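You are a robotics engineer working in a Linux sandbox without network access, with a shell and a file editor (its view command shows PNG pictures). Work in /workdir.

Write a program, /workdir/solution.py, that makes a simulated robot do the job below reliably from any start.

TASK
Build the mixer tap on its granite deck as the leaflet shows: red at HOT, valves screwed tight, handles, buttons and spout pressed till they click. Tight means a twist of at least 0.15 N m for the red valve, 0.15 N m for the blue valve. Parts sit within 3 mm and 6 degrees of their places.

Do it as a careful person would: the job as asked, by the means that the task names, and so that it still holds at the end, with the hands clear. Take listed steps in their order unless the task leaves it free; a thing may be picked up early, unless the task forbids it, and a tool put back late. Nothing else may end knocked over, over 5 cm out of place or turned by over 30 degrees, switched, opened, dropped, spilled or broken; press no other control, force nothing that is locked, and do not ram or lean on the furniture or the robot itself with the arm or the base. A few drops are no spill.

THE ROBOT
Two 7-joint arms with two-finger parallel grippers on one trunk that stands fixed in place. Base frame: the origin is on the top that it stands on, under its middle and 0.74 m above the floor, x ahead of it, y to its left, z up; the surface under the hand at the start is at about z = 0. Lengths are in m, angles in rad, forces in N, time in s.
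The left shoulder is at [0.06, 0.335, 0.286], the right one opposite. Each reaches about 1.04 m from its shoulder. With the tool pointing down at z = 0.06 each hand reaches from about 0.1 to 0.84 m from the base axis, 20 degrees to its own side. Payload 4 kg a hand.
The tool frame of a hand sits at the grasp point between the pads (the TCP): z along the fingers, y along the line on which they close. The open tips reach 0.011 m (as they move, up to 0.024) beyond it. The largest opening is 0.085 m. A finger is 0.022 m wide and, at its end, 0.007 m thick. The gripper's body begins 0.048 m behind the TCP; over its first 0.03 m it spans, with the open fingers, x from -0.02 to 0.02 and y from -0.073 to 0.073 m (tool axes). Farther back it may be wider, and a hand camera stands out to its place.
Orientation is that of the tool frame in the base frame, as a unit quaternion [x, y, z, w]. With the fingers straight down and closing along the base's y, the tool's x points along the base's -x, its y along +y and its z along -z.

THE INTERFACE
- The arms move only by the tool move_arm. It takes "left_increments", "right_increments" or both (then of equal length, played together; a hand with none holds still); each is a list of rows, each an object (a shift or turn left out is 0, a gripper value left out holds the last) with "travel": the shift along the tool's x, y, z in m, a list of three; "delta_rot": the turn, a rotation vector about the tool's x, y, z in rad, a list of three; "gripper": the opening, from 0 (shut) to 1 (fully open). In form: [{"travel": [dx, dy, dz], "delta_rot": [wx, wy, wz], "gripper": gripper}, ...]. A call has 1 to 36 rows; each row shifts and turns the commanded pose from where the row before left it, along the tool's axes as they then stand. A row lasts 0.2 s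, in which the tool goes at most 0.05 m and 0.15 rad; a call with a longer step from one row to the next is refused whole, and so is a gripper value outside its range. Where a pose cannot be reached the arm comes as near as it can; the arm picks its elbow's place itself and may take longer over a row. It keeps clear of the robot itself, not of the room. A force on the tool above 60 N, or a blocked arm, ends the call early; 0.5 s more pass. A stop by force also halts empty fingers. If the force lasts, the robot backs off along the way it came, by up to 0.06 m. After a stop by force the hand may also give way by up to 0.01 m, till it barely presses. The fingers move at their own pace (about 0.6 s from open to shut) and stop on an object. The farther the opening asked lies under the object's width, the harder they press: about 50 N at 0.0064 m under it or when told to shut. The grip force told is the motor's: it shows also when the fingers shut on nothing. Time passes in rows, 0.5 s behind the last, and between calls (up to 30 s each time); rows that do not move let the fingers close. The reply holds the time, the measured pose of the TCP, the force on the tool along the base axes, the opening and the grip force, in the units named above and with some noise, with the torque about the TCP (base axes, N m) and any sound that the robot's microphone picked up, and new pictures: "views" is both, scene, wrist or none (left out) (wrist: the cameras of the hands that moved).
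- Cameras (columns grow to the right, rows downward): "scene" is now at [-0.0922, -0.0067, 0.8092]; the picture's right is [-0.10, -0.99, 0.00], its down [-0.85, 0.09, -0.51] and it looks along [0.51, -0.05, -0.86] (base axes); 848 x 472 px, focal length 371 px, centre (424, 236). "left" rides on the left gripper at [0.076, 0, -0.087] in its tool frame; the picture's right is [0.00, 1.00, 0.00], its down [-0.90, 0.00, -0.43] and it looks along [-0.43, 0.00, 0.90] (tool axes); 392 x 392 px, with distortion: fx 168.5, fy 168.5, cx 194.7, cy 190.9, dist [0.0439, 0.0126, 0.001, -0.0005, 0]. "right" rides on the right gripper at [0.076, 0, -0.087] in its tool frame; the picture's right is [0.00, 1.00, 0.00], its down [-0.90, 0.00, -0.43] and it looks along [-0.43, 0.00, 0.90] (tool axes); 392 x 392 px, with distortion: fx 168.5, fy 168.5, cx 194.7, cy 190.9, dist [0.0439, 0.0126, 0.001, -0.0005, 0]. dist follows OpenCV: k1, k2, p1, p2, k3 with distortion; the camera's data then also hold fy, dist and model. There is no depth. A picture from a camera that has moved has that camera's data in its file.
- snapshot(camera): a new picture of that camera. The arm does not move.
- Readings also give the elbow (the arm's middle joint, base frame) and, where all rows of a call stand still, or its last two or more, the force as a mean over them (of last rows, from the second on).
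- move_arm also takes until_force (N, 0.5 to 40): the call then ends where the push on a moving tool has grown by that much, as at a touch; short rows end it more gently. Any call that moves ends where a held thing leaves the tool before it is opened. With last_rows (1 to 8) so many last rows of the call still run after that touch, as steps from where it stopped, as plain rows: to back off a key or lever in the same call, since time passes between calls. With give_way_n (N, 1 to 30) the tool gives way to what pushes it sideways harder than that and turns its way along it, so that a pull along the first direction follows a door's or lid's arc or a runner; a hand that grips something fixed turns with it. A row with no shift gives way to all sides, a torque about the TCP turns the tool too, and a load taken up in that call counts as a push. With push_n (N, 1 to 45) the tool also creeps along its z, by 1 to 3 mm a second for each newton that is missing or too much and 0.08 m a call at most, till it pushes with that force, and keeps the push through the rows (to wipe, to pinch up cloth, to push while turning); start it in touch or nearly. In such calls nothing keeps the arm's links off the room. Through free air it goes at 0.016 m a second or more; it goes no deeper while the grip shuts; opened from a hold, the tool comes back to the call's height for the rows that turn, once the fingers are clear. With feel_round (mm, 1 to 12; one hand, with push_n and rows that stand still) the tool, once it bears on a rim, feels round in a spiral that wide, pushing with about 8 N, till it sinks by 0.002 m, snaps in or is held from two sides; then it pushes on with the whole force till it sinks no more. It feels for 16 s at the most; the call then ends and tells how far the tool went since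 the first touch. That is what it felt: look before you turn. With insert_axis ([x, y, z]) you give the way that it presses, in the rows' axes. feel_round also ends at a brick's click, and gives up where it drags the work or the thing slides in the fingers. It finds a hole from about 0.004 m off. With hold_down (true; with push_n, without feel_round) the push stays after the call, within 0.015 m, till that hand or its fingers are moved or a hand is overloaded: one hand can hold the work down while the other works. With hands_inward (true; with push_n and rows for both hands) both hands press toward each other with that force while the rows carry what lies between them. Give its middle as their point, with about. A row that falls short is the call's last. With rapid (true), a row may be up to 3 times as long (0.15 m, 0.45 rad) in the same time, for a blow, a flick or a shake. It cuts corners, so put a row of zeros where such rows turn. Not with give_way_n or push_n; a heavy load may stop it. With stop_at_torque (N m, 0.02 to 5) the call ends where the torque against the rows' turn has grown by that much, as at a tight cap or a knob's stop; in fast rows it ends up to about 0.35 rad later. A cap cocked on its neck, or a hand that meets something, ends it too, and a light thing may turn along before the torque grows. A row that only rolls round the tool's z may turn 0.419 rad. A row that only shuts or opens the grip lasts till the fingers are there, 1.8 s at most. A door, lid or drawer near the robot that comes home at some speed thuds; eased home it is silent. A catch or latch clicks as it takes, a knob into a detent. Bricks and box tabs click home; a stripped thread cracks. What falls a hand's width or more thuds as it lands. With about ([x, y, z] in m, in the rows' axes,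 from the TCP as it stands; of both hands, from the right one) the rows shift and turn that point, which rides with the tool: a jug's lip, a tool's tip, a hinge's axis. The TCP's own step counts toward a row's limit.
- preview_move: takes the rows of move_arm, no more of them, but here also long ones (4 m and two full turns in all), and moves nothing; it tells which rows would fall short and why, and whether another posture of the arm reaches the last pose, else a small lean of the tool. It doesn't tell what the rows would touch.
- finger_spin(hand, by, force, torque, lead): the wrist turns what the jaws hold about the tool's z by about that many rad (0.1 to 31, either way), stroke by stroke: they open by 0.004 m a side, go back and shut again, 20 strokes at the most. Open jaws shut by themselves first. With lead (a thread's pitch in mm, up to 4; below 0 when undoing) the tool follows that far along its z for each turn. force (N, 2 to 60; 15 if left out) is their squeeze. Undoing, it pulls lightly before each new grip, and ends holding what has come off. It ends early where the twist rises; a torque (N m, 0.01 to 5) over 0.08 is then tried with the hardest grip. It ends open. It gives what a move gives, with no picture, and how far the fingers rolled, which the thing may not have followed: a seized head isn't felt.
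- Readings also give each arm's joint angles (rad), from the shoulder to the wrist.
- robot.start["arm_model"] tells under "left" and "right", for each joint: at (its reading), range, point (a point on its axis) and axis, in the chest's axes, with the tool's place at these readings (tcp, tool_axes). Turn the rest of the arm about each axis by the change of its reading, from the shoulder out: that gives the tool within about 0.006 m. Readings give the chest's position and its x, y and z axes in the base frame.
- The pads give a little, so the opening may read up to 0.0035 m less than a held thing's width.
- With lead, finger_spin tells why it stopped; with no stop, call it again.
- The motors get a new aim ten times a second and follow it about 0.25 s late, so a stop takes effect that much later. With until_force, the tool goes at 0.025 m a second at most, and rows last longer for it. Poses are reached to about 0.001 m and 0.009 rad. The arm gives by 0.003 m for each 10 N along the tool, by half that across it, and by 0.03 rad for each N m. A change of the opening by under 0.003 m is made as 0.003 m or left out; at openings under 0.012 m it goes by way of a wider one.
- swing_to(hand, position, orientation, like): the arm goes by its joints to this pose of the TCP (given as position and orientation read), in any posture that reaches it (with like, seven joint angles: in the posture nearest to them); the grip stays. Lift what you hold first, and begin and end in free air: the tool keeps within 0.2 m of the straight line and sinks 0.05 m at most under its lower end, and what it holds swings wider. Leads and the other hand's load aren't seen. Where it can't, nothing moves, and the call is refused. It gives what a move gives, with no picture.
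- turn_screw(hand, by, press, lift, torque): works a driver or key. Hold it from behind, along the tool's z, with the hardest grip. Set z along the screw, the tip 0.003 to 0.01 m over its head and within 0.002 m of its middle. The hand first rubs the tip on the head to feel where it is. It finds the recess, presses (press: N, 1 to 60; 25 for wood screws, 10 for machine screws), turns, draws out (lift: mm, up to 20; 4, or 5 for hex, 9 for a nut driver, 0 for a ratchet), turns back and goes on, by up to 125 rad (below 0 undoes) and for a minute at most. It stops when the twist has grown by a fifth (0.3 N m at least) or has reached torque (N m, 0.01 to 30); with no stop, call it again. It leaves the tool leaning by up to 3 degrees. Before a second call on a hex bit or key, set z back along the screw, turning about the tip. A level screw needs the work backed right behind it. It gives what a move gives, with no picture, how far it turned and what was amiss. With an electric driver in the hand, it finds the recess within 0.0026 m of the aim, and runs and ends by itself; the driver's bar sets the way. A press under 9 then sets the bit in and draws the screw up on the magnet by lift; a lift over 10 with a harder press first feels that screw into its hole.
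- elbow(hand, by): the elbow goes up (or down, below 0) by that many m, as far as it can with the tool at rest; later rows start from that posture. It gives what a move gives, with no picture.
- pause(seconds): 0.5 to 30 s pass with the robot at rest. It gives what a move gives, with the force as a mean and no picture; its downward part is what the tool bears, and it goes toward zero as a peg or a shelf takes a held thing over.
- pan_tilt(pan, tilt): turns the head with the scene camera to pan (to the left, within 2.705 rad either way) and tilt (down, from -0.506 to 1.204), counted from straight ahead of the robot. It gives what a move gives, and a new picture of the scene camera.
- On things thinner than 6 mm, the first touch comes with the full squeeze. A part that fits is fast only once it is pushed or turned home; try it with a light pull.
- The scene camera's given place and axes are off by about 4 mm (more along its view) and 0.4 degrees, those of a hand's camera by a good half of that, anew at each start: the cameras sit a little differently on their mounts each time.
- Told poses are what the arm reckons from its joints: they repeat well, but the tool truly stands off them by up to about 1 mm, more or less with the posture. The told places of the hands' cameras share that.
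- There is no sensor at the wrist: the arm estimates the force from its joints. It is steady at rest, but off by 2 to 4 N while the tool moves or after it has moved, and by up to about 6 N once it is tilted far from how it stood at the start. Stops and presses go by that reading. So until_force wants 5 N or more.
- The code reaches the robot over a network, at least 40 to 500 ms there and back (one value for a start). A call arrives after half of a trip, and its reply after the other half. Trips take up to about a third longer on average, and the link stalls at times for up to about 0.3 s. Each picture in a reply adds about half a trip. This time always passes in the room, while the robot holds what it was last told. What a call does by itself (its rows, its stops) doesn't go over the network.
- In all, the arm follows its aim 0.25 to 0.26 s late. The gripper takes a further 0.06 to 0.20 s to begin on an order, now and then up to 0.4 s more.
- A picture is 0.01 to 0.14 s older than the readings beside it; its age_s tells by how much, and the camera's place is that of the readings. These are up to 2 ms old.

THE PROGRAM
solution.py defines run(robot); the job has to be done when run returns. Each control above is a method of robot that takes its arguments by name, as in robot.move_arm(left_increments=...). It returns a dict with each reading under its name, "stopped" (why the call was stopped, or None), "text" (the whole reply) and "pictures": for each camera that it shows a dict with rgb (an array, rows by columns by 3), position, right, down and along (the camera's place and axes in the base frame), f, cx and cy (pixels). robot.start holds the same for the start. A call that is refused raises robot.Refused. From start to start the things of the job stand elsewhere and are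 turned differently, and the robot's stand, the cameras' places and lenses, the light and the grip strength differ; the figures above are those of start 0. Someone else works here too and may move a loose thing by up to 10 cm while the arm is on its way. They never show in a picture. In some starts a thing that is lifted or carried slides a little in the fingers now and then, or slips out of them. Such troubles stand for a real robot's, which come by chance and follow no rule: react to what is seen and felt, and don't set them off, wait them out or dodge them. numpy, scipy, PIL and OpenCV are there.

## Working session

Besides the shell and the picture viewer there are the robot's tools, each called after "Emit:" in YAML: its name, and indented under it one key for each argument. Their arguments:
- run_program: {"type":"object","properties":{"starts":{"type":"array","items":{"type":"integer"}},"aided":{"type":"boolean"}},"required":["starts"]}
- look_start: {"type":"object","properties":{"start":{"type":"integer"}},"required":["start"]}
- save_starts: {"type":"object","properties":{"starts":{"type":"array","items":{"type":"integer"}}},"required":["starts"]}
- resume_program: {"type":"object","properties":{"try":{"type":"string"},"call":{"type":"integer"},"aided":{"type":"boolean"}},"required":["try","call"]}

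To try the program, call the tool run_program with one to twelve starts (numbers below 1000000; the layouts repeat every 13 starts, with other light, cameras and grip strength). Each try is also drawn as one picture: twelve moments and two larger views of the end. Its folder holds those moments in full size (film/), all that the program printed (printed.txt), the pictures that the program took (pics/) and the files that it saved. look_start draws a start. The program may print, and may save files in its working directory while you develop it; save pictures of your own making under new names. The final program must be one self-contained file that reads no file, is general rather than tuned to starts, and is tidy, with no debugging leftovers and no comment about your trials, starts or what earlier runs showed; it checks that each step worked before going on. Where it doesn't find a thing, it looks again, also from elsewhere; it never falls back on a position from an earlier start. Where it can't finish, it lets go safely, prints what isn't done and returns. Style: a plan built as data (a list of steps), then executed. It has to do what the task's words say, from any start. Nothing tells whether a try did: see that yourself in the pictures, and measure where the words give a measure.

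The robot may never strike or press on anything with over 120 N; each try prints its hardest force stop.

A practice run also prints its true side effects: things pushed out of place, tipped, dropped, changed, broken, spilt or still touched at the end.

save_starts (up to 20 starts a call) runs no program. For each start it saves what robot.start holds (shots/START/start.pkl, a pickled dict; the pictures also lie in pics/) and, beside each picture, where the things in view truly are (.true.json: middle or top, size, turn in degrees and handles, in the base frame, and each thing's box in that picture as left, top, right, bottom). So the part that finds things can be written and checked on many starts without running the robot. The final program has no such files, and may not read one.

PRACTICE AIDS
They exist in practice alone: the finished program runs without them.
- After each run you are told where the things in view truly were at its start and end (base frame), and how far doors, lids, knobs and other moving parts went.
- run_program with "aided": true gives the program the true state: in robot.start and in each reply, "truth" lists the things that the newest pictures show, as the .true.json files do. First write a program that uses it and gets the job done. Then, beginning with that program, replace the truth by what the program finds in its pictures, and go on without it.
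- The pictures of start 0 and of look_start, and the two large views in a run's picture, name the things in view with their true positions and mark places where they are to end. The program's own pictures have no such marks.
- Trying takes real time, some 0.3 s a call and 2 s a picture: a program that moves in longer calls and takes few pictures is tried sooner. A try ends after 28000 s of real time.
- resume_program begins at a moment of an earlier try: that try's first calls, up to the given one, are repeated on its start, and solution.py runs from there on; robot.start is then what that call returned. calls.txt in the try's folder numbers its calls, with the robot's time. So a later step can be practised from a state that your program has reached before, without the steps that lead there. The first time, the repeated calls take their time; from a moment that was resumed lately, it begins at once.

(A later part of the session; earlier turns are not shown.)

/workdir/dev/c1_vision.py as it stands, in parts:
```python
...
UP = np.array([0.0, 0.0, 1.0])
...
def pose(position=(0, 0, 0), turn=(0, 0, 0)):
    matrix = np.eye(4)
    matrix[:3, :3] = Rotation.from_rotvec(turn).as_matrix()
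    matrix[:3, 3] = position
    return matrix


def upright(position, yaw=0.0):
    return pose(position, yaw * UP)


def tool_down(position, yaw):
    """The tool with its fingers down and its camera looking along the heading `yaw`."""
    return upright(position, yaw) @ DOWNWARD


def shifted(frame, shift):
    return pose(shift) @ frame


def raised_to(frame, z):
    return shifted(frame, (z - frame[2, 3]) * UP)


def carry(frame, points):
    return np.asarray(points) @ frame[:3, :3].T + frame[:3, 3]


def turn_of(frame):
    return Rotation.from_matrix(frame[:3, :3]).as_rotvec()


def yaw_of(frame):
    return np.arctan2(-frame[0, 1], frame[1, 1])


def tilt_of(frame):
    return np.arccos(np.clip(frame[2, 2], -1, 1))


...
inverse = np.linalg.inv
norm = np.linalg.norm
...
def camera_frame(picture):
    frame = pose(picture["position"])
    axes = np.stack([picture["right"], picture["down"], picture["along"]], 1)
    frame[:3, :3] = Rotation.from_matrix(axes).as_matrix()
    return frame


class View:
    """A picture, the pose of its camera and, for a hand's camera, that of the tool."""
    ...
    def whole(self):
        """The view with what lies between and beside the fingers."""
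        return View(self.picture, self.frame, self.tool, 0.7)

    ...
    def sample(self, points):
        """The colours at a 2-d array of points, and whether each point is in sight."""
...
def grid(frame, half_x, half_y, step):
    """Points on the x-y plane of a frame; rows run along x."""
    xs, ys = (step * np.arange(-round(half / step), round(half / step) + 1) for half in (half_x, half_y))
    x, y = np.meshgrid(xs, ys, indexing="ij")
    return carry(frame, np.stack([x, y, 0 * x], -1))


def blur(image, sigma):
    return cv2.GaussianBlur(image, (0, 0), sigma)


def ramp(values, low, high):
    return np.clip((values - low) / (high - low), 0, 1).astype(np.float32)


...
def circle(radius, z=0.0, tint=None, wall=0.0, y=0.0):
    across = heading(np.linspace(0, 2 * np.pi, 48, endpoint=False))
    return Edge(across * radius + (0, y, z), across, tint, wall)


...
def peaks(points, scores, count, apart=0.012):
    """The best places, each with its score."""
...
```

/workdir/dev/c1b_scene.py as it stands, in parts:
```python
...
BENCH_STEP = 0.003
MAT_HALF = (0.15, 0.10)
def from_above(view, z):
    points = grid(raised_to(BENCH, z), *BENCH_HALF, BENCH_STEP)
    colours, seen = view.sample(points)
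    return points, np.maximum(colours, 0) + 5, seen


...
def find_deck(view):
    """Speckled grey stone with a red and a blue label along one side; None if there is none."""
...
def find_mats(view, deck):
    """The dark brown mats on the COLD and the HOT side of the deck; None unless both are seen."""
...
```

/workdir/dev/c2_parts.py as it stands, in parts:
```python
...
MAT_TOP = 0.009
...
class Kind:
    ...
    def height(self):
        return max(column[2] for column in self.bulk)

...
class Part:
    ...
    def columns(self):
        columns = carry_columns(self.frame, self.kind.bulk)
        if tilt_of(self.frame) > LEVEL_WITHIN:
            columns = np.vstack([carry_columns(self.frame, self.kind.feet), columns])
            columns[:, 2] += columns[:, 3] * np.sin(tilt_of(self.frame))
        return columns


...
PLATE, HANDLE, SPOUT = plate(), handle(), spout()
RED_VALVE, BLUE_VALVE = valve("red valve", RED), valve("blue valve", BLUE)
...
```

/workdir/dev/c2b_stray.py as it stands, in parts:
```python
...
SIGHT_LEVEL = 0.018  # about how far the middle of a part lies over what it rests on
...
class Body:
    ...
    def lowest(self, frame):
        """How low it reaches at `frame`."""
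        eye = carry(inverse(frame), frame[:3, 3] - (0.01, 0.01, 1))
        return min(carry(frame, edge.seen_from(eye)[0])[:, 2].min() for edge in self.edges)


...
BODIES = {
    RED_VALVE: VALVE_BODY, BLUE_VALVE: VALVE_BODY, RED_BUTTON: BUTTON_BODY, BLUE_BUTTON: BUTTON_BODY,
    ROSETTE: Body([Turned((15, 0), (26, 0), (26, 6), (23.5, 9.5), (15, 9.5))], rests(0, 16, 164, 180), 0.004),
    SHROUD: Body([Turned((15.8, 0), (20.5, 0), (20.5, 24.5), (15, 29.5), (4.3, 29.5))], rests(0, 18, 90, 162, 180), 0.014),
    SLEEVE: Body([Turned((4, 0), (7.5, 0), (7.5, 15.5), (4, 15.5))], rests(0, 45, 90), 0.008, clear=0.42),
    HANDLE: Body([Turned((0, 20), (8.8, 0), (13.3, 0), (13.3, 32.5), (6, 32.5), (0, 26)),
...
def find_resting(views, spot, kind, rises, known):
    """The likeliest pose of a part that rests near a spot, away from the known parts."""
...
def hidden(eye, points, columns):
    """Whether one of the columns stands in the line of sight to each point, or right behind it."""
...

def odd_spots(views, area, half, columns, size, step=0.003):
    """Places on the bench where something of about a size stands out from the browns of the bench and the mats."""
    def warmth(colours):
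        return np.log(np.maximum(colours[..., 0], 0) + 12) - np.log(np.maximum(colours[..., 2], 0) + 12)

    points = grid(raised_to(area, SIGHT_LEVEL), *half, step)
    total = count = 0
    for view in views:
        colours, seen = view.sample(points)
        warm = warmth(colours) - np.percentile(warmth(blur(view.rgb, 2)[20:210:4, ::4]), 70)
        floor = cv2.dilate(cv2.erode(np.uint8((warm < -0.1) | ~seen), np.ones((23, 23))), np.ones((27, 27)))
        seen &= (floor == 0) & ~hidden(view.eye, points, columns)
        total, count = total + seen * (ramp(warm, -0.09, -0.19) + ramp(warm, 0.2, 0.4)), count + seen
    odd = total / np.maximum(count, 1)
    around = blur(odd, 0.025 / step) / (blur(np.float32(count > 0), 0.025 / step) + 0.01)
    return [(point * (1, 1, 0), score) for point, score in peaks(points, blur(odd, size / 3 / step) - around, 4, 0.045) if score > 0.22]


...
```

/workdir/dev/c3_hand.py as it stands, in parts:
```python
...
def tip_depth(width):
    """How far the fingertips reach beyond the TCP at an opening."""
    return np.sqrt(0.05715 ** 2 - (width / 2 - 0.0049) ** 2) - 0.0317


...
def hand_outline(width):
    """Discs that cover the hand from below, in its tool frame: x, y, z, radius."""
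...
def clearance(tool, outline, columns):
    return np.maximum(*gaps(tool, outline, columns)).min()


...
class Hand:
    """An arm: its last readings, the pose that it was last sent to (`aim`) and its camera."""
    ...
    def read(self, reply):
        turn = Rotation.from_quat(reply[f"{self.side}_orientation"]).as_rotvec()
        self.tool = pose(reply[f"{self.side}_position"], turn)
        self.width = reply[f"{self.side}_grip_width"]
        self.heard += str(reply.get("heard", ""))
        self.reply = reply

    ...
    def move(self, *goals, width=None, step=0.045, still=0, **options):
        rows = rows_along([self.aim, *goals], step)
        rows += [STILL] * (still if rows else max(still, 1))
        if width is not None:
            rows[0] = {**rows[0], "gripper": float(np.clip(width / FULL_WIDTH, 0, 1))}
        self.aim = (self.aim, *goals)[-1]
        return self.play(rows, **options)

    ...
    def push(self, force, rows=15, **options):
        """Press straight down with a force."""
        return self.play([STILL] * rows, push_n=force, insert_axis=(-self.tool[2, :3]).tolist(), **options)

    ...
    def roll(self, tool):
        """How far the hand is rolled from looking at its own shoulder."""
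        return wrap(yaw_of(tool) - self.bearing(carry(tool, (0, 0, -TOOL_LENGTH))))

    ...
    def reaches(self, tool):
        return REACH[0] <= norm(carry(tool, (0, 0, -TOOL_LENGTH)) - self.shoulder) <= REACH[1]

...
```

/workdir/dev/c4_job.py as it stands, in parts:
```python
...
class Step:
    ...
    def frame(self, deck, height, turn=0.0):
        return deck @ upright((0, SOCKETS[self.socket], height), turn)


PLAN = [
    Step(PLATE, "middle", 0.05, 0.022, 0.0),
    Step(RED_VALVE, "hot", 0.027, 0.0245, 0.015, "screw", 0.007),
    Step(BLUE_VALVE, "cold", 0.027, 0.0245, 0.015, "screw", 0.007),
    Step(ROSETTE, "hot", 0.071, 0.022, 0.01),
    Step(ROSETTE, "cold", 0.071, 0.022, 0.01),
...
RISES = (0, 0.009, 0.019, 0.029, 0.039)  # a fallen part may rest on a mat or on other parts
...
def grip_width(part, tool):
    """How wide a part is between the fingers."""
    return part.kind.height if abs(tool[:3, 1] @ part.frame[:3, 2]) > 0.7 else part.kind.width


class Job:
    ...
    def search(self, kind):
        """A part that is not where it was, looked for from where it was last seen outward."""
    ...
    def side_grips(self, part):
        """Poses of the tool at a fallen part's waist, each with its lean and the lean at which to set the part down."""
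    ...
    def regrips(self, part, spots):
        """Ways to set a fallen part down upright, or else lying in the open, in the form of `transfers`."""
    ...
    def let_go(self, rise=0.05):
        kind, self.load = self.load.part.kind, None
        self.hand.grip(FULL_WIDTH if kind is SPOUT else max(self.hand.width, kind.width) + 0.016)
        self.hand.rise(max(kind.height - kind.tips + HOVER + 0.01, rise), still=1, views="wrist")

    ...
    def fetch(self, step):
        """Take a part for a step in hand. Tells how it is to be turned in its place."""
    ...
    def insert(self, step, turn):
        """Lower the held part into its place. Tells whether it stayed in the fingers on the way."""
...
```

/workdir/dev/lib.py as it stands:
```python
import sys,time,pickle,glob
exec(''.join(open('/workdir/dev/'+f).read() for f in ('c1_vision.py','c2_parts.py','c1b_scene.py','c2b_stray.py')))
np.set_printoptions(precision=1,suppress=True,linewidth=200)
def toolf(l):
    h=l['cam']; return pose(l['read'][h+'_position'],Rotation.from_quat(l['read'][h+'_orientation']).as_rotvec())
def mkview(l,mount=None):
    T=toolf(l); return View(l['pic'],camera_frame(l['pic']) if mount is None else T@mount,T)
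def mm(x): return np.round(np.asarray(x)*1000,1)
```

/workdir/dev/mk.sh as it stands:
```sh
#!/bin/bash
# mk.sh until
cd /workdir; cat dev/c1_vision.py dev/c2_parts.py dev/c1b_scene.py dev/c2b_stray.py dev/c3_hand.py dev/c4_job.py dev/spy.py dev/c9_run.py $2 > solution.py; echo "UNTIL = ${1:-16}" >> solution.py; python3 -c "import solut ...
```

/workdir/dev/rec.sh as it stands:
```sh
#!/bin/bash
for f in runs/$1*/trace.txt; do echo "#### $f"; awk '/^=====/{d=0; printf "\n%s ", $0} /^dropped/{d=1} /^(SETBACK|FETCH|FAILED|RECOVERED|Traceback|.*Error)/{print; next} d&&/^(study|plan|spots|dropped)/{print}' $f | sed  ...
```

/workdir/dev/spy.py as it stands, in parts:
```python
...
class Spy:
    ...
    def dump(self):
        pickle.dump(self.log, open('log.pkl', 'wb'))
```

```bash
cd /workdir; cat > dev/off.py <<'EOF'
# offline job: from off import *; job = offline('023_start2_59')
import sys, pickle, time
exec(''.join(open('/workdir/dev/'+f).read() for f in ('c1_vision.py','c2_parts.py','c1b_scene.py','c2b_stray.py','c3_hand.py','c4_job.py')))
np.set_printoptions(precision=2, suppress=True, linewidth=200)
def note(*a): print(*a)
def mm(x): return np.round(np.asarray(x)*1000,1)
def show(frame): return f"{mm(frame[:3, 3])} r{mm(turn_of(frame))}"
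def truth_note(*a): return ''
NAMES = {k: v for k, v in globals().items() if isinstance(v, Kind)}
NAMES.update({f'step{i}': s for i, s in enumerate(PLAN)})
def offline(name):
    u = pickle.Unpickler(open(f'/workdir/state/{name}.pkl', 'rb'))
    u.persistent_load = lambda k: None if k in ('robot', 'reply') else NAMES[k]
    n, d = u.load()
    job = Job.__new__(Job); job.last_seen = {}; job.felt = []
    job.__dict__.update(d); job.hands = []
    for h in d['hands']:
        hand = Hand.__new__(Hand); hand.__dict__.update(h); job.hands.append(hand)
    job.hand = next((h for h in job.hands if h.side == d['hand']), None)
    job.loose = [Part(**p) for p in d['loose']]
    return job
def toolf(l):
    h=l['cam']; return pose(l['read'][h+'_position'],Rotation.from_quat(l['read'][h+'_orientation']).as_rotvec())
def mkview(l,mount=None):
    T=toolf(l); return View(l['pic'],camera_frame(l['pic']) if mount is None else T@mount,T)
EOF
cat > dev/t_rg.py <<'EOF'
exec(open('/workdir/dev/off.py').read())
job = offline('023_start2_59')
kind = RED_VALVE
job.loose = [p for p in job.loose if p.kind is not kind]
print([ (p.kind.name, mm(p.frame[:2,3])) for p in job.loose if p.frame[1,3]<0])
spots = [(np.array([0.448,-0.265,0.009]),0.035),(np.array([0.36,-0.38,0.009]),0.03)]
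for yaw in np.radians(np.arange(0,360,45)):
    fr = upright((0,0,0),yaw) @ pose(turn=(0,np.radians(93),0))
    fr = shifted(fr, np.array([0.45,-0.24,0.009]) - np.append(carry(fr,kind.middle)[:2], BODIES[kind].lowest(fr)))
    part = Part(kind, fr)
    ways = sorted(job.regrips(part, spots), key=lambda w: w[0])
    up = [w for w in ways if tilt_of(w[3])<0.3]
    f = lambda w: (round(w[0],1), w[1].side, 'lean', round(np.arcsin((fr@w[2])[2,0]),2), round(np.arcsin((w[3]@w[2])[2,0]),2), 'tilt', round(np.degrees(tilt_of(w[3]))))
    print(round(np.degrees(yaw)), f(ways[0]), f(up[0]) if up else None)
EOF
python3 dev/t_rg.py | sed 's/np.float64//g'
```

```text
[('cover plate', array([ 444.5, -395.7])), ('blue valve', array([ 561.8, -346. ])), ('collar', array([ 415.4, -272.7])), ('rosette', array([ 572.8, -280.9])), ('rosette', array([ 497.6, -272. ])), ('bush', array([ 341.4, -298.9]))]
0 ((9.8), 'right', 'lean', (-0.01), (-0.01), 'tilt', 93) ((13.2), 'right', 'lean', (-0.75), (0.87), 'tilt', 0)
45 ((7.6), 'left', 'lean', (-0.63), (1.0), 'tilt', 0) ((7.6), 'left', 'lean', (-0.63), (1.0), 'tilt', 0)
90 ((9.1), 'right', 'lean', (-0.01), (-0.01), 'tilt', 93) None
135 ((9.8), 'right', 'lean', (-0.01), (-0.01), 'tilt', 93) None
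180 ((9.5), 'right', 'lean', (-0.13), (-0.19), 'tilt', 90) None
225 ((9.6), 'right', 'lean', (-0.01), (-0.06), 'tilt', 90) ((10.0), 'right', 'lean', (-0.63), (1.0), 'tilt', 0)
270 ((9.2), 'right', 'lean', (-0.13), (-0.19), 'tilt', 90) ((10.9), 'right', 'lean', (-0.63), (1.0), 'tilt', 0)
315 ((9.7), 'right', 'lean', (0.11), (0.11), 'tilt', 93) ((12.7), 'right', 'lean', (-0.75), (0.87), 'tilt', 0)
```

```bash
cd /workdir; cat > dev/t_rg2.py <<'EOF'
exec(open('/workdir/dev/off.py').read())
job = offline('023_start2_59')
kind = RED_VALVE
job.loose = [p for p in job.loose if p.kind is not kind]
body=BODIES[kind]
for yaw in np.radians([0,180,270]):
    fr = upright((0,0,0),yaw) @ pose(turn=(0,np.radians(93),0))
    fr = shifted(fr, np.array([0.45,-0.22,0.009]) - np.append(carry(fr,kind.middle)[:2], BODIES[kind].lowest(fr)))
    part = Part(kind, fr); others=job.columns()
    hand=job.hands[1]
    print('yaw',round(np.degrees(yaw)))
    for tool, lean, ll in job.side_grips(part):
        if abs(ll-lean)<1: continue
        turned = tool_down((0, 0, 0), 0) @ pose(turn=(0, ll, 0))
        landed = turned @ inverse(tool) @ part.frame
        if tilt_of(landed)>0.3: continue
        tips, width = 0.008 * tool[:3, 2], grip_width(part, tool)
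        for up, room, slant in ((UP, tool[2, 3] - 0.009 - 0.0015, lean),(tool[:3, :3] @ turned[2, :3], 0.001 - body.lowest(landed), ll)):
            tips += max(0.011 * abs(np.sin(slant)) - tips @ up - room, 0) * up
        shallow = max(0.004 + tips[2] - 0.011 * abs(np.sin(lean)), 0)
        t = shifted(tool, tips) @ pose((0, 0, -tip_depth(width)))
        print('  ', round(np.degrees(yaw_of(t))), round(lean,2), round(ll,2), 'shallow', mm(shallow), 'reach', hand.reaches(t), 'roll', round(hand.roll(t),2), 'room', mm(clearance(t, hand_outline(width+0.016), others)))
EOF
python3 dev/t_rg2.py | sed 's/np.float64//g' | awk '!s[$0]++' | head -40
```

```text
yaw 0
   0 0.98 -0.65 shallow 0 reach True roll 2.97 room 0.7
   0 1.1 -0.52 shallow 0 reach True roll 2.97 room 2.1
   180 -0.75 0.87 shallow 0 reach True roll -0.19 room -1.5
   180 -0.63 1.0 shallow 0 reach True roll -0.2 room -2.1
yaw 180
   180 0.98 -0.65 shallow 0 reach False roll -0.73 room -73.7
   180 1.1 -0.52 shallow 0 reach False roll -0.82 room -61.7
   0 -0.75 0.87 shallow 0 reach False roll 2.56 room -56.9
   0 -0.63 1.0 shallow 0 reach False roll 2.63 room -31.2
yaw 270
   -90 0.98 -0.65 shallow 0 reach True roll 1.93 room -2.0
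   -90 1.1 -0.52 shallow 0 reach True roll 1.97 room -13.0
   90 -0.75 0.87 shallow 0 reach True roll -1.33 room 3.1
   90 -0.63 1.0 shallow 0 reach True roll -1.4 room 6.5
```

```bash
cd /workdir; cat > dev/t_bm.py <<'EOF'
exec(open('/workdir/dev/off.py').read())
ims=[]
for s in (13,15,18,24):
    L=pickle.load(open(f'/workdir/runs/024_start{s}/log.pkl','rb'))
    l=next(l for l in L if l['cam']=='scene')
    v=View(l['pic'],camera_frame(l['pic']))
    p,c,seen=from_above(v,0.0)
    im=(c*seen[...,None])[::-1,::-1,::-1]
    ims.append(np.clip(255*(im/255)**0.8,0,255).astype(np.uint8))
cv2.imwrite('/workdir/v/bm1.png',np.vstack([np.hstack(ims[:2]),np.hstack(ims[2:])]))
EOF
python3 dev/t_bm.py
```

```text
(no output)
```

View /workdir/v/bm1.png

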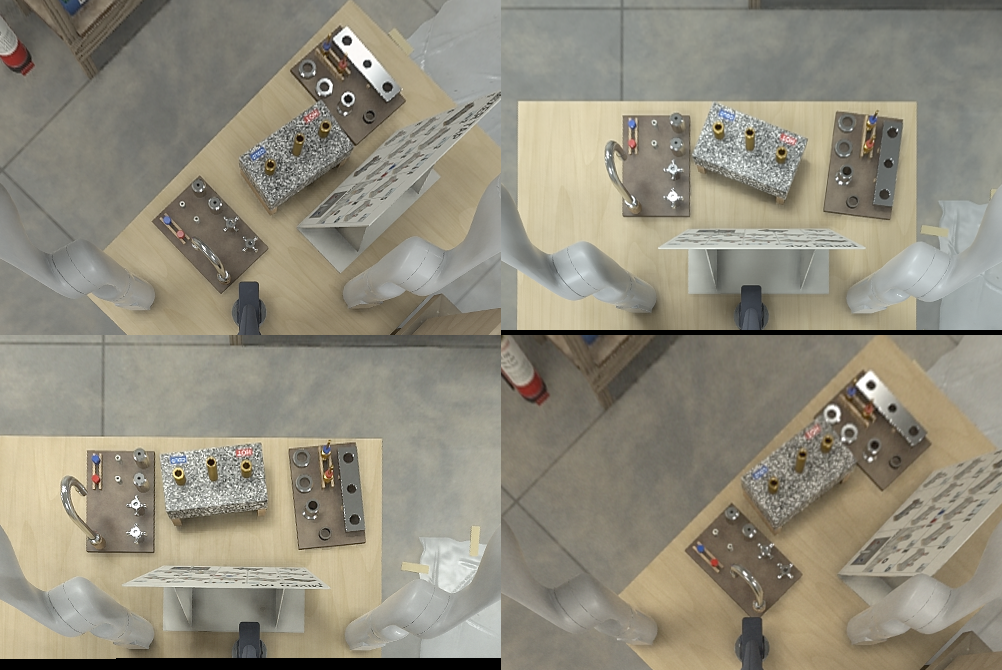

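```bash
cd /workdir; cat dev/mkcases.py | head -40; cat dev/t_m.py; grep -h "^study" runs/023*/trace.txt | wc -l
```

```text
exec(open('/workdir/dev/lib.py').read())
import re
cases=[]
for s in (1,2,5,7,9):
    L=pickle.load(open(f'/workdir/runs/022_start{s}/log.pkl','rb'))
    tr=open(f'/workdir/runs/022_start{s}/trace.txt').read()
    deck=find_deck(View(L[0]['pic'],camera_frame(L[0]['pic'])))
    mounts={};speckle=None
    for cam in dict.fromkeys(l['cam'] for l in L if l['cam']!='scene'):
        vs=[mkview(l) for l in L if l['cam']==cam][:10]
        m,d=calibrate(vs,inverse(vs[0].tool)@vs[0].frame,deck); mounts[cam]=m
        if speckle is None:
            fit,speckle=map_deck([v.with_mount(m) for v in vs],d); deck=fit.frame
    drops=re.findall(r'===== ([^\n]*) \(\w+\)\n(?:(?!=====).)*?dropped (\d+) ([^\n]*)',tr,re.S)
    for i,(kind,k,rest) in enumerate(drops):
        W=[l for l in L if l['tag']==f'wide{i}' and l['cam']!='scene'][-3:]; C=[l for l in L if l['tag']==f'close{i}' and l['cam']!='scene'][-4:]
        if not C: print(s,kind,k,rest,'no close'); continue
        c=np.array([float(x) for x in re.findall(r'-?[\d.]+',rest)[1:4]])/1000
        T={ (t['name'],tuple(np.round(t['centre'],2))):t for l in W+C for t in l['read']['truth']}
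        t=min(T.values(),key=lambda t:norm(t['centre']-c))
        V=lambda l:(l['pic'],toolf(l)@mounts[l['cam']],toolf(l))
        cases.append(dict(s=s,kind=kind,k=int(k),t=t,wide=[V(l) for l in W],close=[V(l) for l in C],things=[u for u in T.values() if u is not t],deck=deck,speckle=speckle))
        print(len(cases)-1,s,kind,k,t['tilt'],mm(t['centre']),len(C),end=' | ')
pickle.dump(cases,open('/workdir/dev/cases.pkl','wb'))
import os
exec(open('/workdir/dev/lib.py').read())
cases=pickle.load(open('/workdir/dev/cases.pkl','rb'))
KINDS={k.name:k for k in list(BODIES)+[PLATE]}
def kind_of(name): return next((k for n,k in KINDS.items() if name.endswith(n)),None)
def tilt(f): return round(np.degrees(tilt_of(f)))
DECK_COLUMNS = [(x, y, 0, 0.026) for x in np.linspace(-0.06, 0.06, 4) for y in np.linspace(-0.12, 0.12, 7)]
def known_of(c):
    out=[]
    for u in c['things']:
        k=kind_of(u['name'])
        if k and norm(np.subtract(u['centre'],c['t']['centre']))>0.012:
            f=upright((0,0,0),np.radians(u['yaw']-90)); out.append(Part(k,shifted(f,np.array(u['centre'])-carry(f,k.middle))))
    return out
def one(i):
    c=cases[i]; k=KINDS[c['kind']]; t=c['t']; ce=np.array(t['centre']); t0=time.time()
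    views=[View(*v).whole() for v in c['close']]; known=known_of(c); D=carry_columns(c['deck'],DECK_COLUMNS)
    ondeck=ce[2]>0.075; spot=np.array([ce[0]+0.012,ce[1]-0.014,0.073*ondeck]); rises=(0,0.01,0.02) if ondeck else (0,0.009,0.019,0.029,0.039)
    vs=[v for v in views if ondeck or not hidden(v.eye,ce[None],D*(1,1,1,0.6))[0]] or views
    p=find_resting(vs,spot,k,rises,known)
    q=p if not os.environ.get('Q') else find_resting(vs,spot,k,rises,known+[Part(k,shifted(p.frame,d)) for d in grid(np.eye(4),0.02,0.02,0.01).reshape(-1,3) for d in (d,d+0.02*UP,d-0.02*UP)])
    r=''
    if not ondeck:
        W=[View(*v) for v in c['wide']]; cen=np.mean([v.eye for v in W],0); area=upright((cen[0],cen[1],0),yaw_of(c['deck']))
        S=odd_spots(W,area,(0.19,0.17),np.vstack([D,carry_columns(c['deck'],[(-0.21, y, 0.2, 0.03) for y in np.linspace(-0.21, 0.21, 12)])]+[x.columns for x in known]),min(k.width,0.03))
        r=f"w{next((j for j,(s,_) in enumerate(S) if norm((s-ce)[:2])<(0.07 if k is SPOUT else 0.025)),'X')}/{len(S)}"
    if abs(tilt(p.frame)-t['tilt'])<9 and norm(p.middle-ce)<0.004: return f'{i}{k.name.split()[-1][:3]} {p.score:.2f} {r} |'
    return f"\n{i} {k.name} true {t['tilt']} got {tilt(p.frame)} {mm(p.middle-ce)} sc {p.score:.2f}/{q.score:.2f} {r} n{len(vs)} {time.time()-t0:.0f}s\n"
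if __name__=='__main__':
    from multiprocessing import Pool
    cv2.setNumThreads(1)
    for r in Pool(2).imap(one,[int(a) for a in sys.argv[1:]] or range(len(cases))): print(r,end=' ')
144
```

```bash
cd /workdir; cat > dev/mkstud.py <<'EOF'
exec(open('/workdir/dev/off.py').read())
import re,glob
KINDS={k.name:k for k in list(BODIES)+[PLATE]}
out=[]
for run in sys.argv[2:]:
    L=pickle.load(open(f'/workdir/runs/{run}/log.pkl','rb'))
    states=sorted(int(f.split('_')[-1][:-4]) for f in glob.glob(f'/workdir/state/{run}_*.pkl'))
    last=offline(f'{run}_{states[-1]}'); mounts={h.side:h.mount for h in last.hands}
    pics=[]; kind=job=None
    for line in open(f'/workdir/runs/{run}/trace.txt'):
        if m:=re.match(r'SAVED at call (\d+)',line): job=offline(f'{run}_{m[1]}')
        if m:=re.match(r'===== (.*) \(',line): kind=KINDS[m[1]]
        if m:=re.search(r' pic(\d+)',line): pics.append(int(m[1]))
        if m:=re.match(r'study \[([^\]]*)\] (\d)',line):
            n=int(m[2]); spot=np.array(m[1].split(),float)/1000
            if n<2: continue
            ls=[L[i] for i in pics[-n:]]
            T={(t['name'],tuple(np.round(t['centre'],2))):t for l in ls for t in l['read']['truth']}
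            same=[p for p in job.loose if p.kind is kind]
            taken=max(same,key=lambda part: carry(inverse(job.deck), part.middle)[0]) if same else None
            known=[p for p in job.known() if p is not taken]
            mine=[t for t in T.values() if t['name'].endswith(kind.name) and all(norm(p.middle-t['centre'])>0.006 for p in known)]
            out.append(dict(run=run,kind=kind.name,spot=spot,views=[(l['pic'],toolf(l)@mounts[l['cam']],toolf(l)) for l in ls],
                known=[(p.kind.name,p.frame) for p in known],truth=mine,deck=job.deck,speckle=job.speckle,mats=job.mats,pics=pics[-n:],head=L[0]['pic']))
print(len(out)); pickle.dump(out,open(sys.argv[1],'wb'))
EOF
python3 dev/mkstud.py dev/stud.pkl 023_start1 023_start2 023_start5 023_start9
cat > dev/t_st.py <<'EOF'
exec(open('/workdir/dev/off.py').read())
KINDS={k.name:k for k in list(BODIES)+[PLATE]}
S=pickle.load(open('/workdir/dev/stud.pkl','rb'))
def one(i):
    c=S[i]; k=KINDS[c['kind']]; views=[View(*v).whole() for v in c['views']]
    p=find_resting(views,c['spot'],k,RISES,[Part(KINDS[n],f) for n,f in c['known']])
    return None if p is None else (p.frame,p.score)
if __name__=='__main__':
    from multiprocessing import Pool
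    cv2.setNumThreads(1)
    pickle.dump(Pool(2).map(one,range(len(S))),open('/workdir/dev/stud_res.pkl','wb'))
EOF
time OMP_NUM_THREADS=1 python3 dev/t_st.py
```

```text
117
real	4m8.431s
user	7m44.614s
sys	0m0.501s
```

```bash
cd /workdir; cat > dev/t_st2.py <<'EOF'
exec(open('/workdir/dev/off.py').read())
KINDS={k.name:k for k in list(BODIES)+[PLATE]}
S=pickle.load(open('/workdir/dev/stud.pkl','rb')); R=pickle.load(open('/workdir/dev/stud_res.pkl','rb'))
def warmth(colours): return np.log(np.maximum(colours[..., 0], 0) + 12) - np.log(np.maximum(colours[..., 2], 0) + 12)
def oddness(views,p):
    k=p.kind; r=k.width/2*0.7 if k is not HANDLE else 0.009
    pts=np.vstack([circle(r*s,z).points[::4] for z in np.linspace(0.15,0.85,4)*min(k.height,0.033) for s in (0.5,1)])
    pts=carry(p.frame,pts)[None]; o=[]
    for v in views:
        col,seen=v.sample(pts); warm=warmth(col)-np.percentile(warmth(blur(v.rgb, 2)[20:210:4, ::4]), 70)
        o.append(np.mean(ramp(warm,-0.09,-0.19)+ramp(warm,0.2,0.4)))
    return np.array(o)
from collections import defaultdict
D=defaultdict(list)
for i,(c,r) in enumerate(zip(S,R)):
    if r is None: continue
    p=Part(KINDS[c['kind']],*r); views=[View(*v).whole() for v in c['views']]
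    d=min([norm(p.middle-t['centre']) for t in c['truth']]+[1])
    t=min(c['truth'],key=lambda t:norm(p.middle-t['centre'])) if c['truth'] else None
    cat='true' if d<0.006 and abs(np.degrees(tilt_of(p.frame))-t['tilt'])%170<12 else 'near' if d<0.025 else 'miss' if t and norm((c['spot']-t['centre'])[:2])<0.05 else 'false'
    o=oddness(views,p)
    D[c['kind'].split()[-1],cat].append(f"{i}:{p.score:.2f}/{np.median(o):.1f}"+(f"(t{t['tilt']},{np.degrees(tilt_of(p.frame)):.0f},z{t['centre'][2]*1000:.0f})" if cat in('near','miss') else ''))
for k in sorted(D): print(*k,' '.join(D[k]))
EOF
python3 dev/t_st2.py
```

```text
bush true 79:0.59/0.5
button false 100:0.70/0.8 101:0.43/0.7 102:0.54/0.7 103:0.63/0.9
button near 75:0.29/0.6(t90,180,z20)
button true 76:0.52/1.0 77:0.52/1.0 78:0.67/1.0
collar false 16:0.11/0.4 17:0.12/1.0 18:0.23/0.1 19:0.23/0.2 20:0.19/0.0 21:0.17/0.2 22:0.13/0.1 23:0.14/0.5 24:0.20/0.9 25:0.21/0.9 26:0.18/0.8 27:0.29/0.1 28:0.11/0.1 29:0.29/0.1 30:0.18/0.0 31:0.30/0.1 32:0.15/0.8 33:0.20/0.9 34:0.22/0.9 35:0.23/0.1 36:0.21/0.2 37:0.22/0.1 38:0.19/0.2 39:0.17/0.2 40:0.13/0.5 104:0.62/0.5
handle false 54:0.09/0.9 55:0.12/0.0 56:0.13/0.2 57:0.10/0.0 58:0.07/0.6 59:0.17/0.1 60:0.11/0.9 61:0.14/0.5 62:0.11/0.0 63:0.13/0.9 64:0.33/0.9 65:0.35/0.9 66:0.38/0.8 67:0.08/0.0 68:0.07/0.8 69:0.05/0.0 70:0.11/1.0 86:0.15/0.0 87:0.11/0.9 88:0.18/0.0 89:0.17/0.1 90:0.11/0.9 91:0.13/0.0 92:0.18/0.1 93:0.17/0.1 94:0.18/0.0 95:0.13/0.0 96:0.27/0.9 97:0.20/0.9 98:0.30/0.9 99:0.35/0.8
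handle true 15:0.35/0.8 53:0.31/0.8 71:0.22/0.9 72:0.24/0.8 73:0.34/0.9 74:0.35/0.9
rosette true 1:0.64/0.5
shroud false 2:0.17/0.1 3:0.22/0.2 4:0.22/0.9 5:0.25/0.8 6:0.22/0.9 7:0.32/0.1 8:0.19/0.1 9:0.34/0.1 10:0.22/0.0 11:0.34/0.2 12:0.23/0.0 13:0.34/0.1 113:0.14/0.0
shroud true 51:0.55/0.8 114:0.40/0.8
sleeve false 85:0.71/0.9 115:0.24/0.0
sleeve true 14:0.81/0.9 52:0.82/0.9 82:0.80/1.0 83:0.79/0.9 84:0.83/0.9 116:0.82/0.9
valve false 41:0.16/0.5 105:0.21/0.1 109:0.27/0.3
valve true 0:0.55/1.0 42:0.37/0.9 43:0.34/1.0 44:0.27/1.0 45:0.36/1.0 46:0.36/1.0 47:0.37/1.0 48:0.28/1.0 49:0.37/0.9 50:0.29/1.0 80:0.58/1.0 81:0.59/0.9 106:0.29/1.0 107:0.26/1.0 108:0.27/1.0 110:0.28/1.0 111:0.58/1.0 112:0.57/0.9
```

```bash
cd /workdir; for s in 13 18 20 21 23 24; do echo -n "$s: "; grep -B1 "^===== spout" runs/024_start$s/trace.txt | head -1; done
cat > dev/x5.py <<'EOF'


def experiment(job):
    step = PLAN[-1]
    turn = job.fetch(step)
    hand = job.hand
    hand.heard = ""
    job.insert(step, turn)
    for force in (26, 33, 40):
        if "snap" not in hand.heard:
            hand.move(shifted(hand.aim, -(force / 1300 + 0.004) * UP), step=0.002, until_force=force)
            note("X", force, mm(job.height() - step.seat), hand.heard)
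    if "snap" not in hand.heard:
        hand.push(45)
        note("X push", mm(job.height() - step.seat), hand.heard)
    job.let_go(0)
    note("X truth", truth_note(job, SPOUT, step.frame(job.deck, step.seat)))
EOF
dev/mk.sh 16 dev/x5.py
```

```text
13: SAVED at call 313
18: SAVED at call 356
20: SAVED at call 304
21: SAVED at call 412
23: SAVED at call 363
24: SAVED at call 399
```

Emit:
resume_program:
  try: "024_start18"
  call: 356
  aided: true

```text
start 18: the program ran to its end; ended at 786 s after 25 calls; force stops 0; side effects: none; picture: runs/025_start18/film.png
truly, at the start (base frame, m): granite tap deck middle [0.475, 0.1, 0.062], turned 97.0 degrees; cover plate middle [0.478, -0.293, 0.022], turned -174.0 degrees; flat rosette middle [0.576, -0.151, 0.014], turned 96.0 degrees; bell shroud middle [0.565, 0.317, 0.024], turned 90.0 degrees; spline sleeve middle [0.565, 0.385, 0.017], turned 90.0 degrees; flat rosette middle [0.501, -0.159, 0.014], turned 96.0 degrees; bell shroud middle [0.495, 0.317, 0.024], turned 90.0 degrees; spline sleeve middle [0.505, 0.385, 0.017], turned 90.0 degrees; tall spout collar middle [0.421, -0.179, 0.024], turned 96.0 degrees; spout bush middle [0.355, -0.221, 0.014], turned 96.0 degrees; red valve middle [0.511, -0.224, 0.04], turned 96.0 degrees; cross handle middle [0.42, 0.325, 0.026], turned 90.0 degrees; red button middle [0.505, 0.45, 0.018], turned 90.0 degrees; blue valve middle [0.581, -0.217, 0.04], turned 96.0 degrees; cross handle middle [0.34, 0.325, 0.026], turned 90.0 degrees; blue button middle [0.562, 0.45, 0.018], turned 90.0 degrees
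truly, at the end (base frame, m): granite tap deck middle [0.475, 0.1, 0.062], turned 97.0 degrees; cover plate middle [0.475, 0.1, 0.078], turned -83.0 degrees; flat rosette middle [0.485, 0.011, 0.088], turned -177.0 degrees; bell shroud middle [0.486, 0.011, 0.108], turned 2.0 degrees; flat rosette middle [0.465, 0.19, 0.088], turned 157.0 degrees; bell shroud middle [0.464, 0.19, 0.108], turned 37.0 degrees; tall spout collar middle [0.476, 0.101, 0.098], turned 67.0 degrees; spout bush middle [0.475, 0.1, 0.118], turned 83.0 degrees; cross handle middle [0.486, 0.011, 0.14], turned 96.0 degrees; red button middle [0.486, 0.011, 0.159], turned 7.0 degrees; cross handle middle [0.464, 0.189, 0.14], turned 97.0 degrees; blue button middle [0.464, 0.189, 0.159], turned 7.0 degrees; swan neck spout middle [0.517, 0.105, 0.184], turned 97.0 degrees; mixer tap leaflet middle [0.163, 0.047, 0.133], turned 90.0 degrees; handle board middle [0.45, 0.385, 0.016], turned 90.0 degrees; valve board middle [0.471, -0.229, 0.012], turned 96.0 degrees
resumed /workdir/state/024_start18_356.npy 0.00017320508075686865
```

Emit:
resume_program:
  try: "024_start21"
  call: 412
  aided: true

```text
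start 21: the program ran to its end; ended at 865 s after 25 calls; force stops 0; side effects: none; picture: runs/026_start21/film.png
truly, at the start (base frame, m): granite tap deck middle [0.487, -0.025, 0.062], turned 85.0 degrees; cover plate middle [0.421, -0.403, 0.022], turned -178.0 degrees; flat rosette middle [0.528, -0.268, 0.014], turned 92.0 degrees; bell shroud middle [0.565, 0.216, 0.024], turned 92.0 degrees; spline sleeve middle [0.563, 0.284, 0.017], turned 92.0 degrees; flat rosette middle [0.453, -0.27, 0.014], turned 92.0 degrees; bell shroud middle [0.495, 0.214, 0.024], turned 92.0 degrees; spline sleeve middle [0.503, 0.282, 0.017], turned 92.0 degrees; tall spout collar middle [0.372, -0.285, 0.024], turned 92.0 degrees; spout bush middle [0.303, -0.322, 0.014], turned 92.0 degrees; red valve middle [0.459, -0.336, 0.04], turned 92.0 degrees; cross handle middle [0.42, 0.219, 0.026], turned 92.0 degrees; red button middle [0.501, 0.347, 0.018], turned 92.0 degrees; blue valve middle [0.529, -0.334, 0.04], turned 92.0 degrees; cross handle middle [0.34, 0.216, 0.026], turned 92.0 degrees; blue button middle [0.558, 0.349, 0.018], turned 92.0 degrees
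truly, at the end (base frame, m): granite tap deck middle [0.487, -0.025, 0.062], turned 85.0 degrees; cover plate middle [0.487, -0.025, 0.078], turned -95.0 degrees; flat rosette middle [0.48, -0.115, 0.088], turned 175.0 degrees; bell shroud middle [0.48, -0.115, 0.108], turned 25.0 degrees; flat rosette middle [0.495, 0.065, 0.088], turned 174.0 degrees; bell shroud middle [0.495, 0.064, 0.108], turned 24.0 degrees; tall spout collar middle [0.487, -0.024, 0.098], turned 55.0 degrees; spout bush middle [0.487, -0.024, 0.118], turned 54.0 degrees; cross handle middle [0.48, -0.115, 0.14], turned 85.0 degrees; red button middle [0.48, -0.115, 0.159], turned -6.0 degrees; cross handle middle [0.495, 0.065, 0.14], turned 85.0 degrees; blue button middle [0.495, 0.065, 0.159], turned -6.0 degrees; swan neck spout middle [0.529, -0.029, 0.184], turned 85.0 degrees; mixer tap leaflet middle [0.165, 0.007, 0.133], turned 93.0 degrees; handle board middle [0.448, 0.281, 0.016], turned 92.0 degrees; valve board middle [0.419, -0.338, 0.012], turned 92.0 degrees
resumed /workdir/state/024_start21_412.npy 0.00022360679774998383
```

```bash
cd /workdir; cat > dev/tr.sh <<'EOF'
#!/bin/bash
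# tr.sh run from-regex [lines] [width]
sed -n "/$2/,\$p" runs/$1/trace.txt | sed -e 's/  */ /g; s/ J7 [-0-9.]*//; s/ T \[[^]]*\]//; s/ tilt \[[^]]*\]//; s/array//g; s/np.float64//g; s/np.float32//g; s/until_force/uf/' | grep -v "SAVED\|stopped in row.*FORCE$" | cut -c1-${4:-150} | head -${3:-40}
EOF
chmod +x dev/tr.sh; dev/tr.sh 025_start18 ^foot; dev/tr.sh 026_start21 ^foot
```

```text
foot 30.4
378 779.0 L 12 {'uf': 26} [478.3 99.4 224.5] yaw -173.1 F [1.3, -1.3, 0.3] w 0.0207 46.8 
X 26 -0.9 
379 782.2 L 15 {'uf': 33} [476. 99.6 219.6] yaw -173.1 F [0.5, -1.0, -1.2] w 0.0207 46.8 
X 33 -5.8 snap
380 783.5 L 1 [85.0] [476.6 100.5 220.2] yaw -173.1 F [-0.3, -0.2, 1.2] w 0.0852 0.1 
381 785.5 L 7 [477.4 100.3 303.9] yaw -173.1 F [-0.4, 0.2, 0.7] w 0.0852 0.1 pic6 
X truth 
foot 31.4
434 858.6 L 12 {'uf': 26} [488.5 -24. 225.3] yaw 175.1 F [0.0, 0.4, 0.8] w 0.0208 41.9 
X 26 0.1 
435 861.8 L 15 {'uf': 33} [486.9 -24.1 221.5] yaw 175.2 F [-1.3, -0.7, -1.7] w 0.0208 41.7 
X 33 -3.7 snap
436 863.1 L 1 [85.0] [487.3 -23.7 222.2] yaw 175.2 F [-1.2, -0.9, 1.6] w 0.0851 0.0 
437 865.1 L 7 [487.4 -23.6 306.4] yaw 175.2 F [-0.3, 0.9, 0.8] w 0.0851 0.1 pic6 
X truth TRUE [ 0.3 -2.2 0.1] yaw 0 tilt 0
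```

```bash
cd /workdir; grep -H "^watch\|no watch" runs/01[0-9]*/trace.txt runs/02[0156]*/trace.txt 2>/dev/null | sed -e 's/  */ /g; s/runs.//; s/.trace.txt//' | cut -c1-140 | tail -24; grep -n "feel_round" dev/c4_job_old.py dev/bak4/c4_job.py | head
```

```text
019_start1:watch 0.45 [-1. -0.2 0.1] r[-0. 0. -0.5] [ 0.8 -0. -2. ] TRUE [-0.4 -0.3 0.4] yaw -1 tilt 0
020_start11:watch 0.45 [ 0.2 -1.3 -0.9] r[-0. 0. 1.1] [-6.5 0. -2. ] 
020_start12:watch 0.45 [-0.9 0.6 -0.6] r[-0. -0. -7.2] [ 0.6 -0. -2. ] 
020_start17:watch 0.6 [-0.6 -0.3 1. ] r[-0. 0. -3.1] [ 0.6 -0. -1. ] 
020_start3:watch 0.45 [-0.8 -1.8 0.8] r[ 0. -0. 2.2] [0.8 0. 0. ] 
020_start6:watch 0.6 [-1.4 -0.7 0.1] r[ 0. 0. -3.6] [-0.6 0. -2. ] 
020_start9:watch 0.45 [ 0.7 -0.2 -0.8] r[-0. 0. 0.4] [-0.3 -0. 1. ] 
025_start18:watch 0.45 [-0.6 0.3 1.4] r[-0. 0. 0.9] [ 0.8 0. -2. ] 
026_start21:watch 0.45 [-0.1 -1.8 -0.4] r[ 0. 0. -4.7] [1.7 0. 0. ] TRUE [ 1.3 -1.2 1.1] yaw 0 tilt 0
dev/c4_job_old.py:331:                hand.push(12, 3, feel_round=5)
dev/bak4/c4_job.py:369:                hand.push(10, 3, feel_round=5)
```

```bash
cd /workdir; mkdir -p dev/bak5; cp dev/c*.py dev/bak5/; python3 - <<'EOF'
import re
s=open('dev/c2b_stray.py').read()
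i=s.index('def odd_spots')
s=s[:i]+'''def warmth(colours):
    return np.log(np.maximum(colours[..., 0], 0) + 12) - np.log(np.maximum(colours[..., 2], 0) + 12)


def off_brown(view, points):
    """How much colder, and how much warmer, than the bench and the mats a view is at points (each up to 1)."""
    colours, seen = view.sample(points)
    warm = warmth(colours) - np.percentile(warmth(blur(view.rgb, 2)[20:210:4, ::4]), 70)
    return ramp(warm, -0.09, -0.19), ramp(warm, 0.2, 0.4), seen


def stands_out(views, part):
    """Whether the views show something else than the bench or a mat at a part's waist."""
    points = carry(part.frame, circle(0.3 * part.kind.width, BODIES[part.kind].waist).points)[None]
    return np.median([np.mean(np.add(*off_brown(view, points)[:2])) for view in views]) > 0.35


def odd_spots(views, area, half, columns, size, step=0.003):
    """Places on the bench where something of about a size stands out."""
    points = grid(raised_to(area, SIGHT_LEVEL), *half, step)
    total = count = 0
    for view in views:
        cold, warm, seen = off_brown(view, points)
        floor = cv2.dilate(cv2.erode(np.uint8((cold > 0.1) | ~seen), np.ones((23, 23))), np.ones((27, 27)))
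        seen &= (floor == 0) & ~hidden(view.eye, points, columns)
        total, count = total + seen * (cold + warm), count + seen
    odd = total / np.maximum(count, 1)
    around = blur(odd, 0.025 / step) / (blur(np.float32(count > 0), 0.025 / step) + 0.01)
    spots = peaks(points, blur(odd, size / 3 / step) - around, 4, 0.045)
    return [point * (1, 1, 0) for point, score in spots if score > 0.22]


def on_mat(point, mats, margin=0.0):
    return any((abs(carry(inverse(mat), point)[:2]) < np.add(MAT_HALF, margin)).all() for mat in mats)


def bare_spots(view, mats):
    """Places on the bench and the mats that the head's view shows to be clear, each with the radius that is."""
    points, colours, seen = from_above(view, MAT_TOP / 2)
    shades = blur(np.log(colours), 0.7)
    rough = np.hypot(*np.gradient(shades, axis=(0, 1))).max(2)
    near = np.min([norm(points - mat[:3, 3], axis=2) for mat in mats], 0) < 0.3
    brown = warmth(colours) > 0.45 * np.percentile(warmth(colours)[near & seen], 80)
    room = distance_transform_edt(seen & near & brown & (rough < 0.06)) * BENCH_STEP
    return [(np.append(point[:2], MAT_TOP * on_mat(point, mats)), radius)
            for point, radius in peaks(points, room, 24, 0.06) if radius > 0.018]
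'''
open('dev/c2b_stray.py','w').write(s)
EOF
cat > dev/t_bm.py <<'EOF'
exec(open('/workdir/dev/off.py').read())
ims=[]
for s in (13,15,18,24,20,21):
    L=pickle.load(open(f'/workdir/runs/024_start{s}/log.pkl','rb'))
    l=next(l for l in L if l['cam']=='scene')
    v=View(l['pic'],camera_frame(l['pic']))
    p,c,seen=from_above(v,0.004)
    im=np.ascontiguousarray(np.clip(255*((c*seen[...,None])[...,::-1]/255)**0.8,0,255).astype(np.uint8))
    for q,r in bare_spots(v,find_mats(v,find_deck(v))):
        ij=((q-p[0,0])/BENCH_STEP).round().astype(int)
        cv2.circle(im,(int(ij[1]),int(ij[0])),int(r/BENCH_STEP),(0,0,255) if q[2] else (255,0,0))
    ims.append(im[::-1,::-1])
cv2.imwrite('/workdir/v/bm2.png',np.vstack([np.hstack(ims[:2]),np.hstack(ims[2:4]),np.hstack(ims[4:])]))
EOF
python3 dev/t_bm.py
```

```text
(no output)
```

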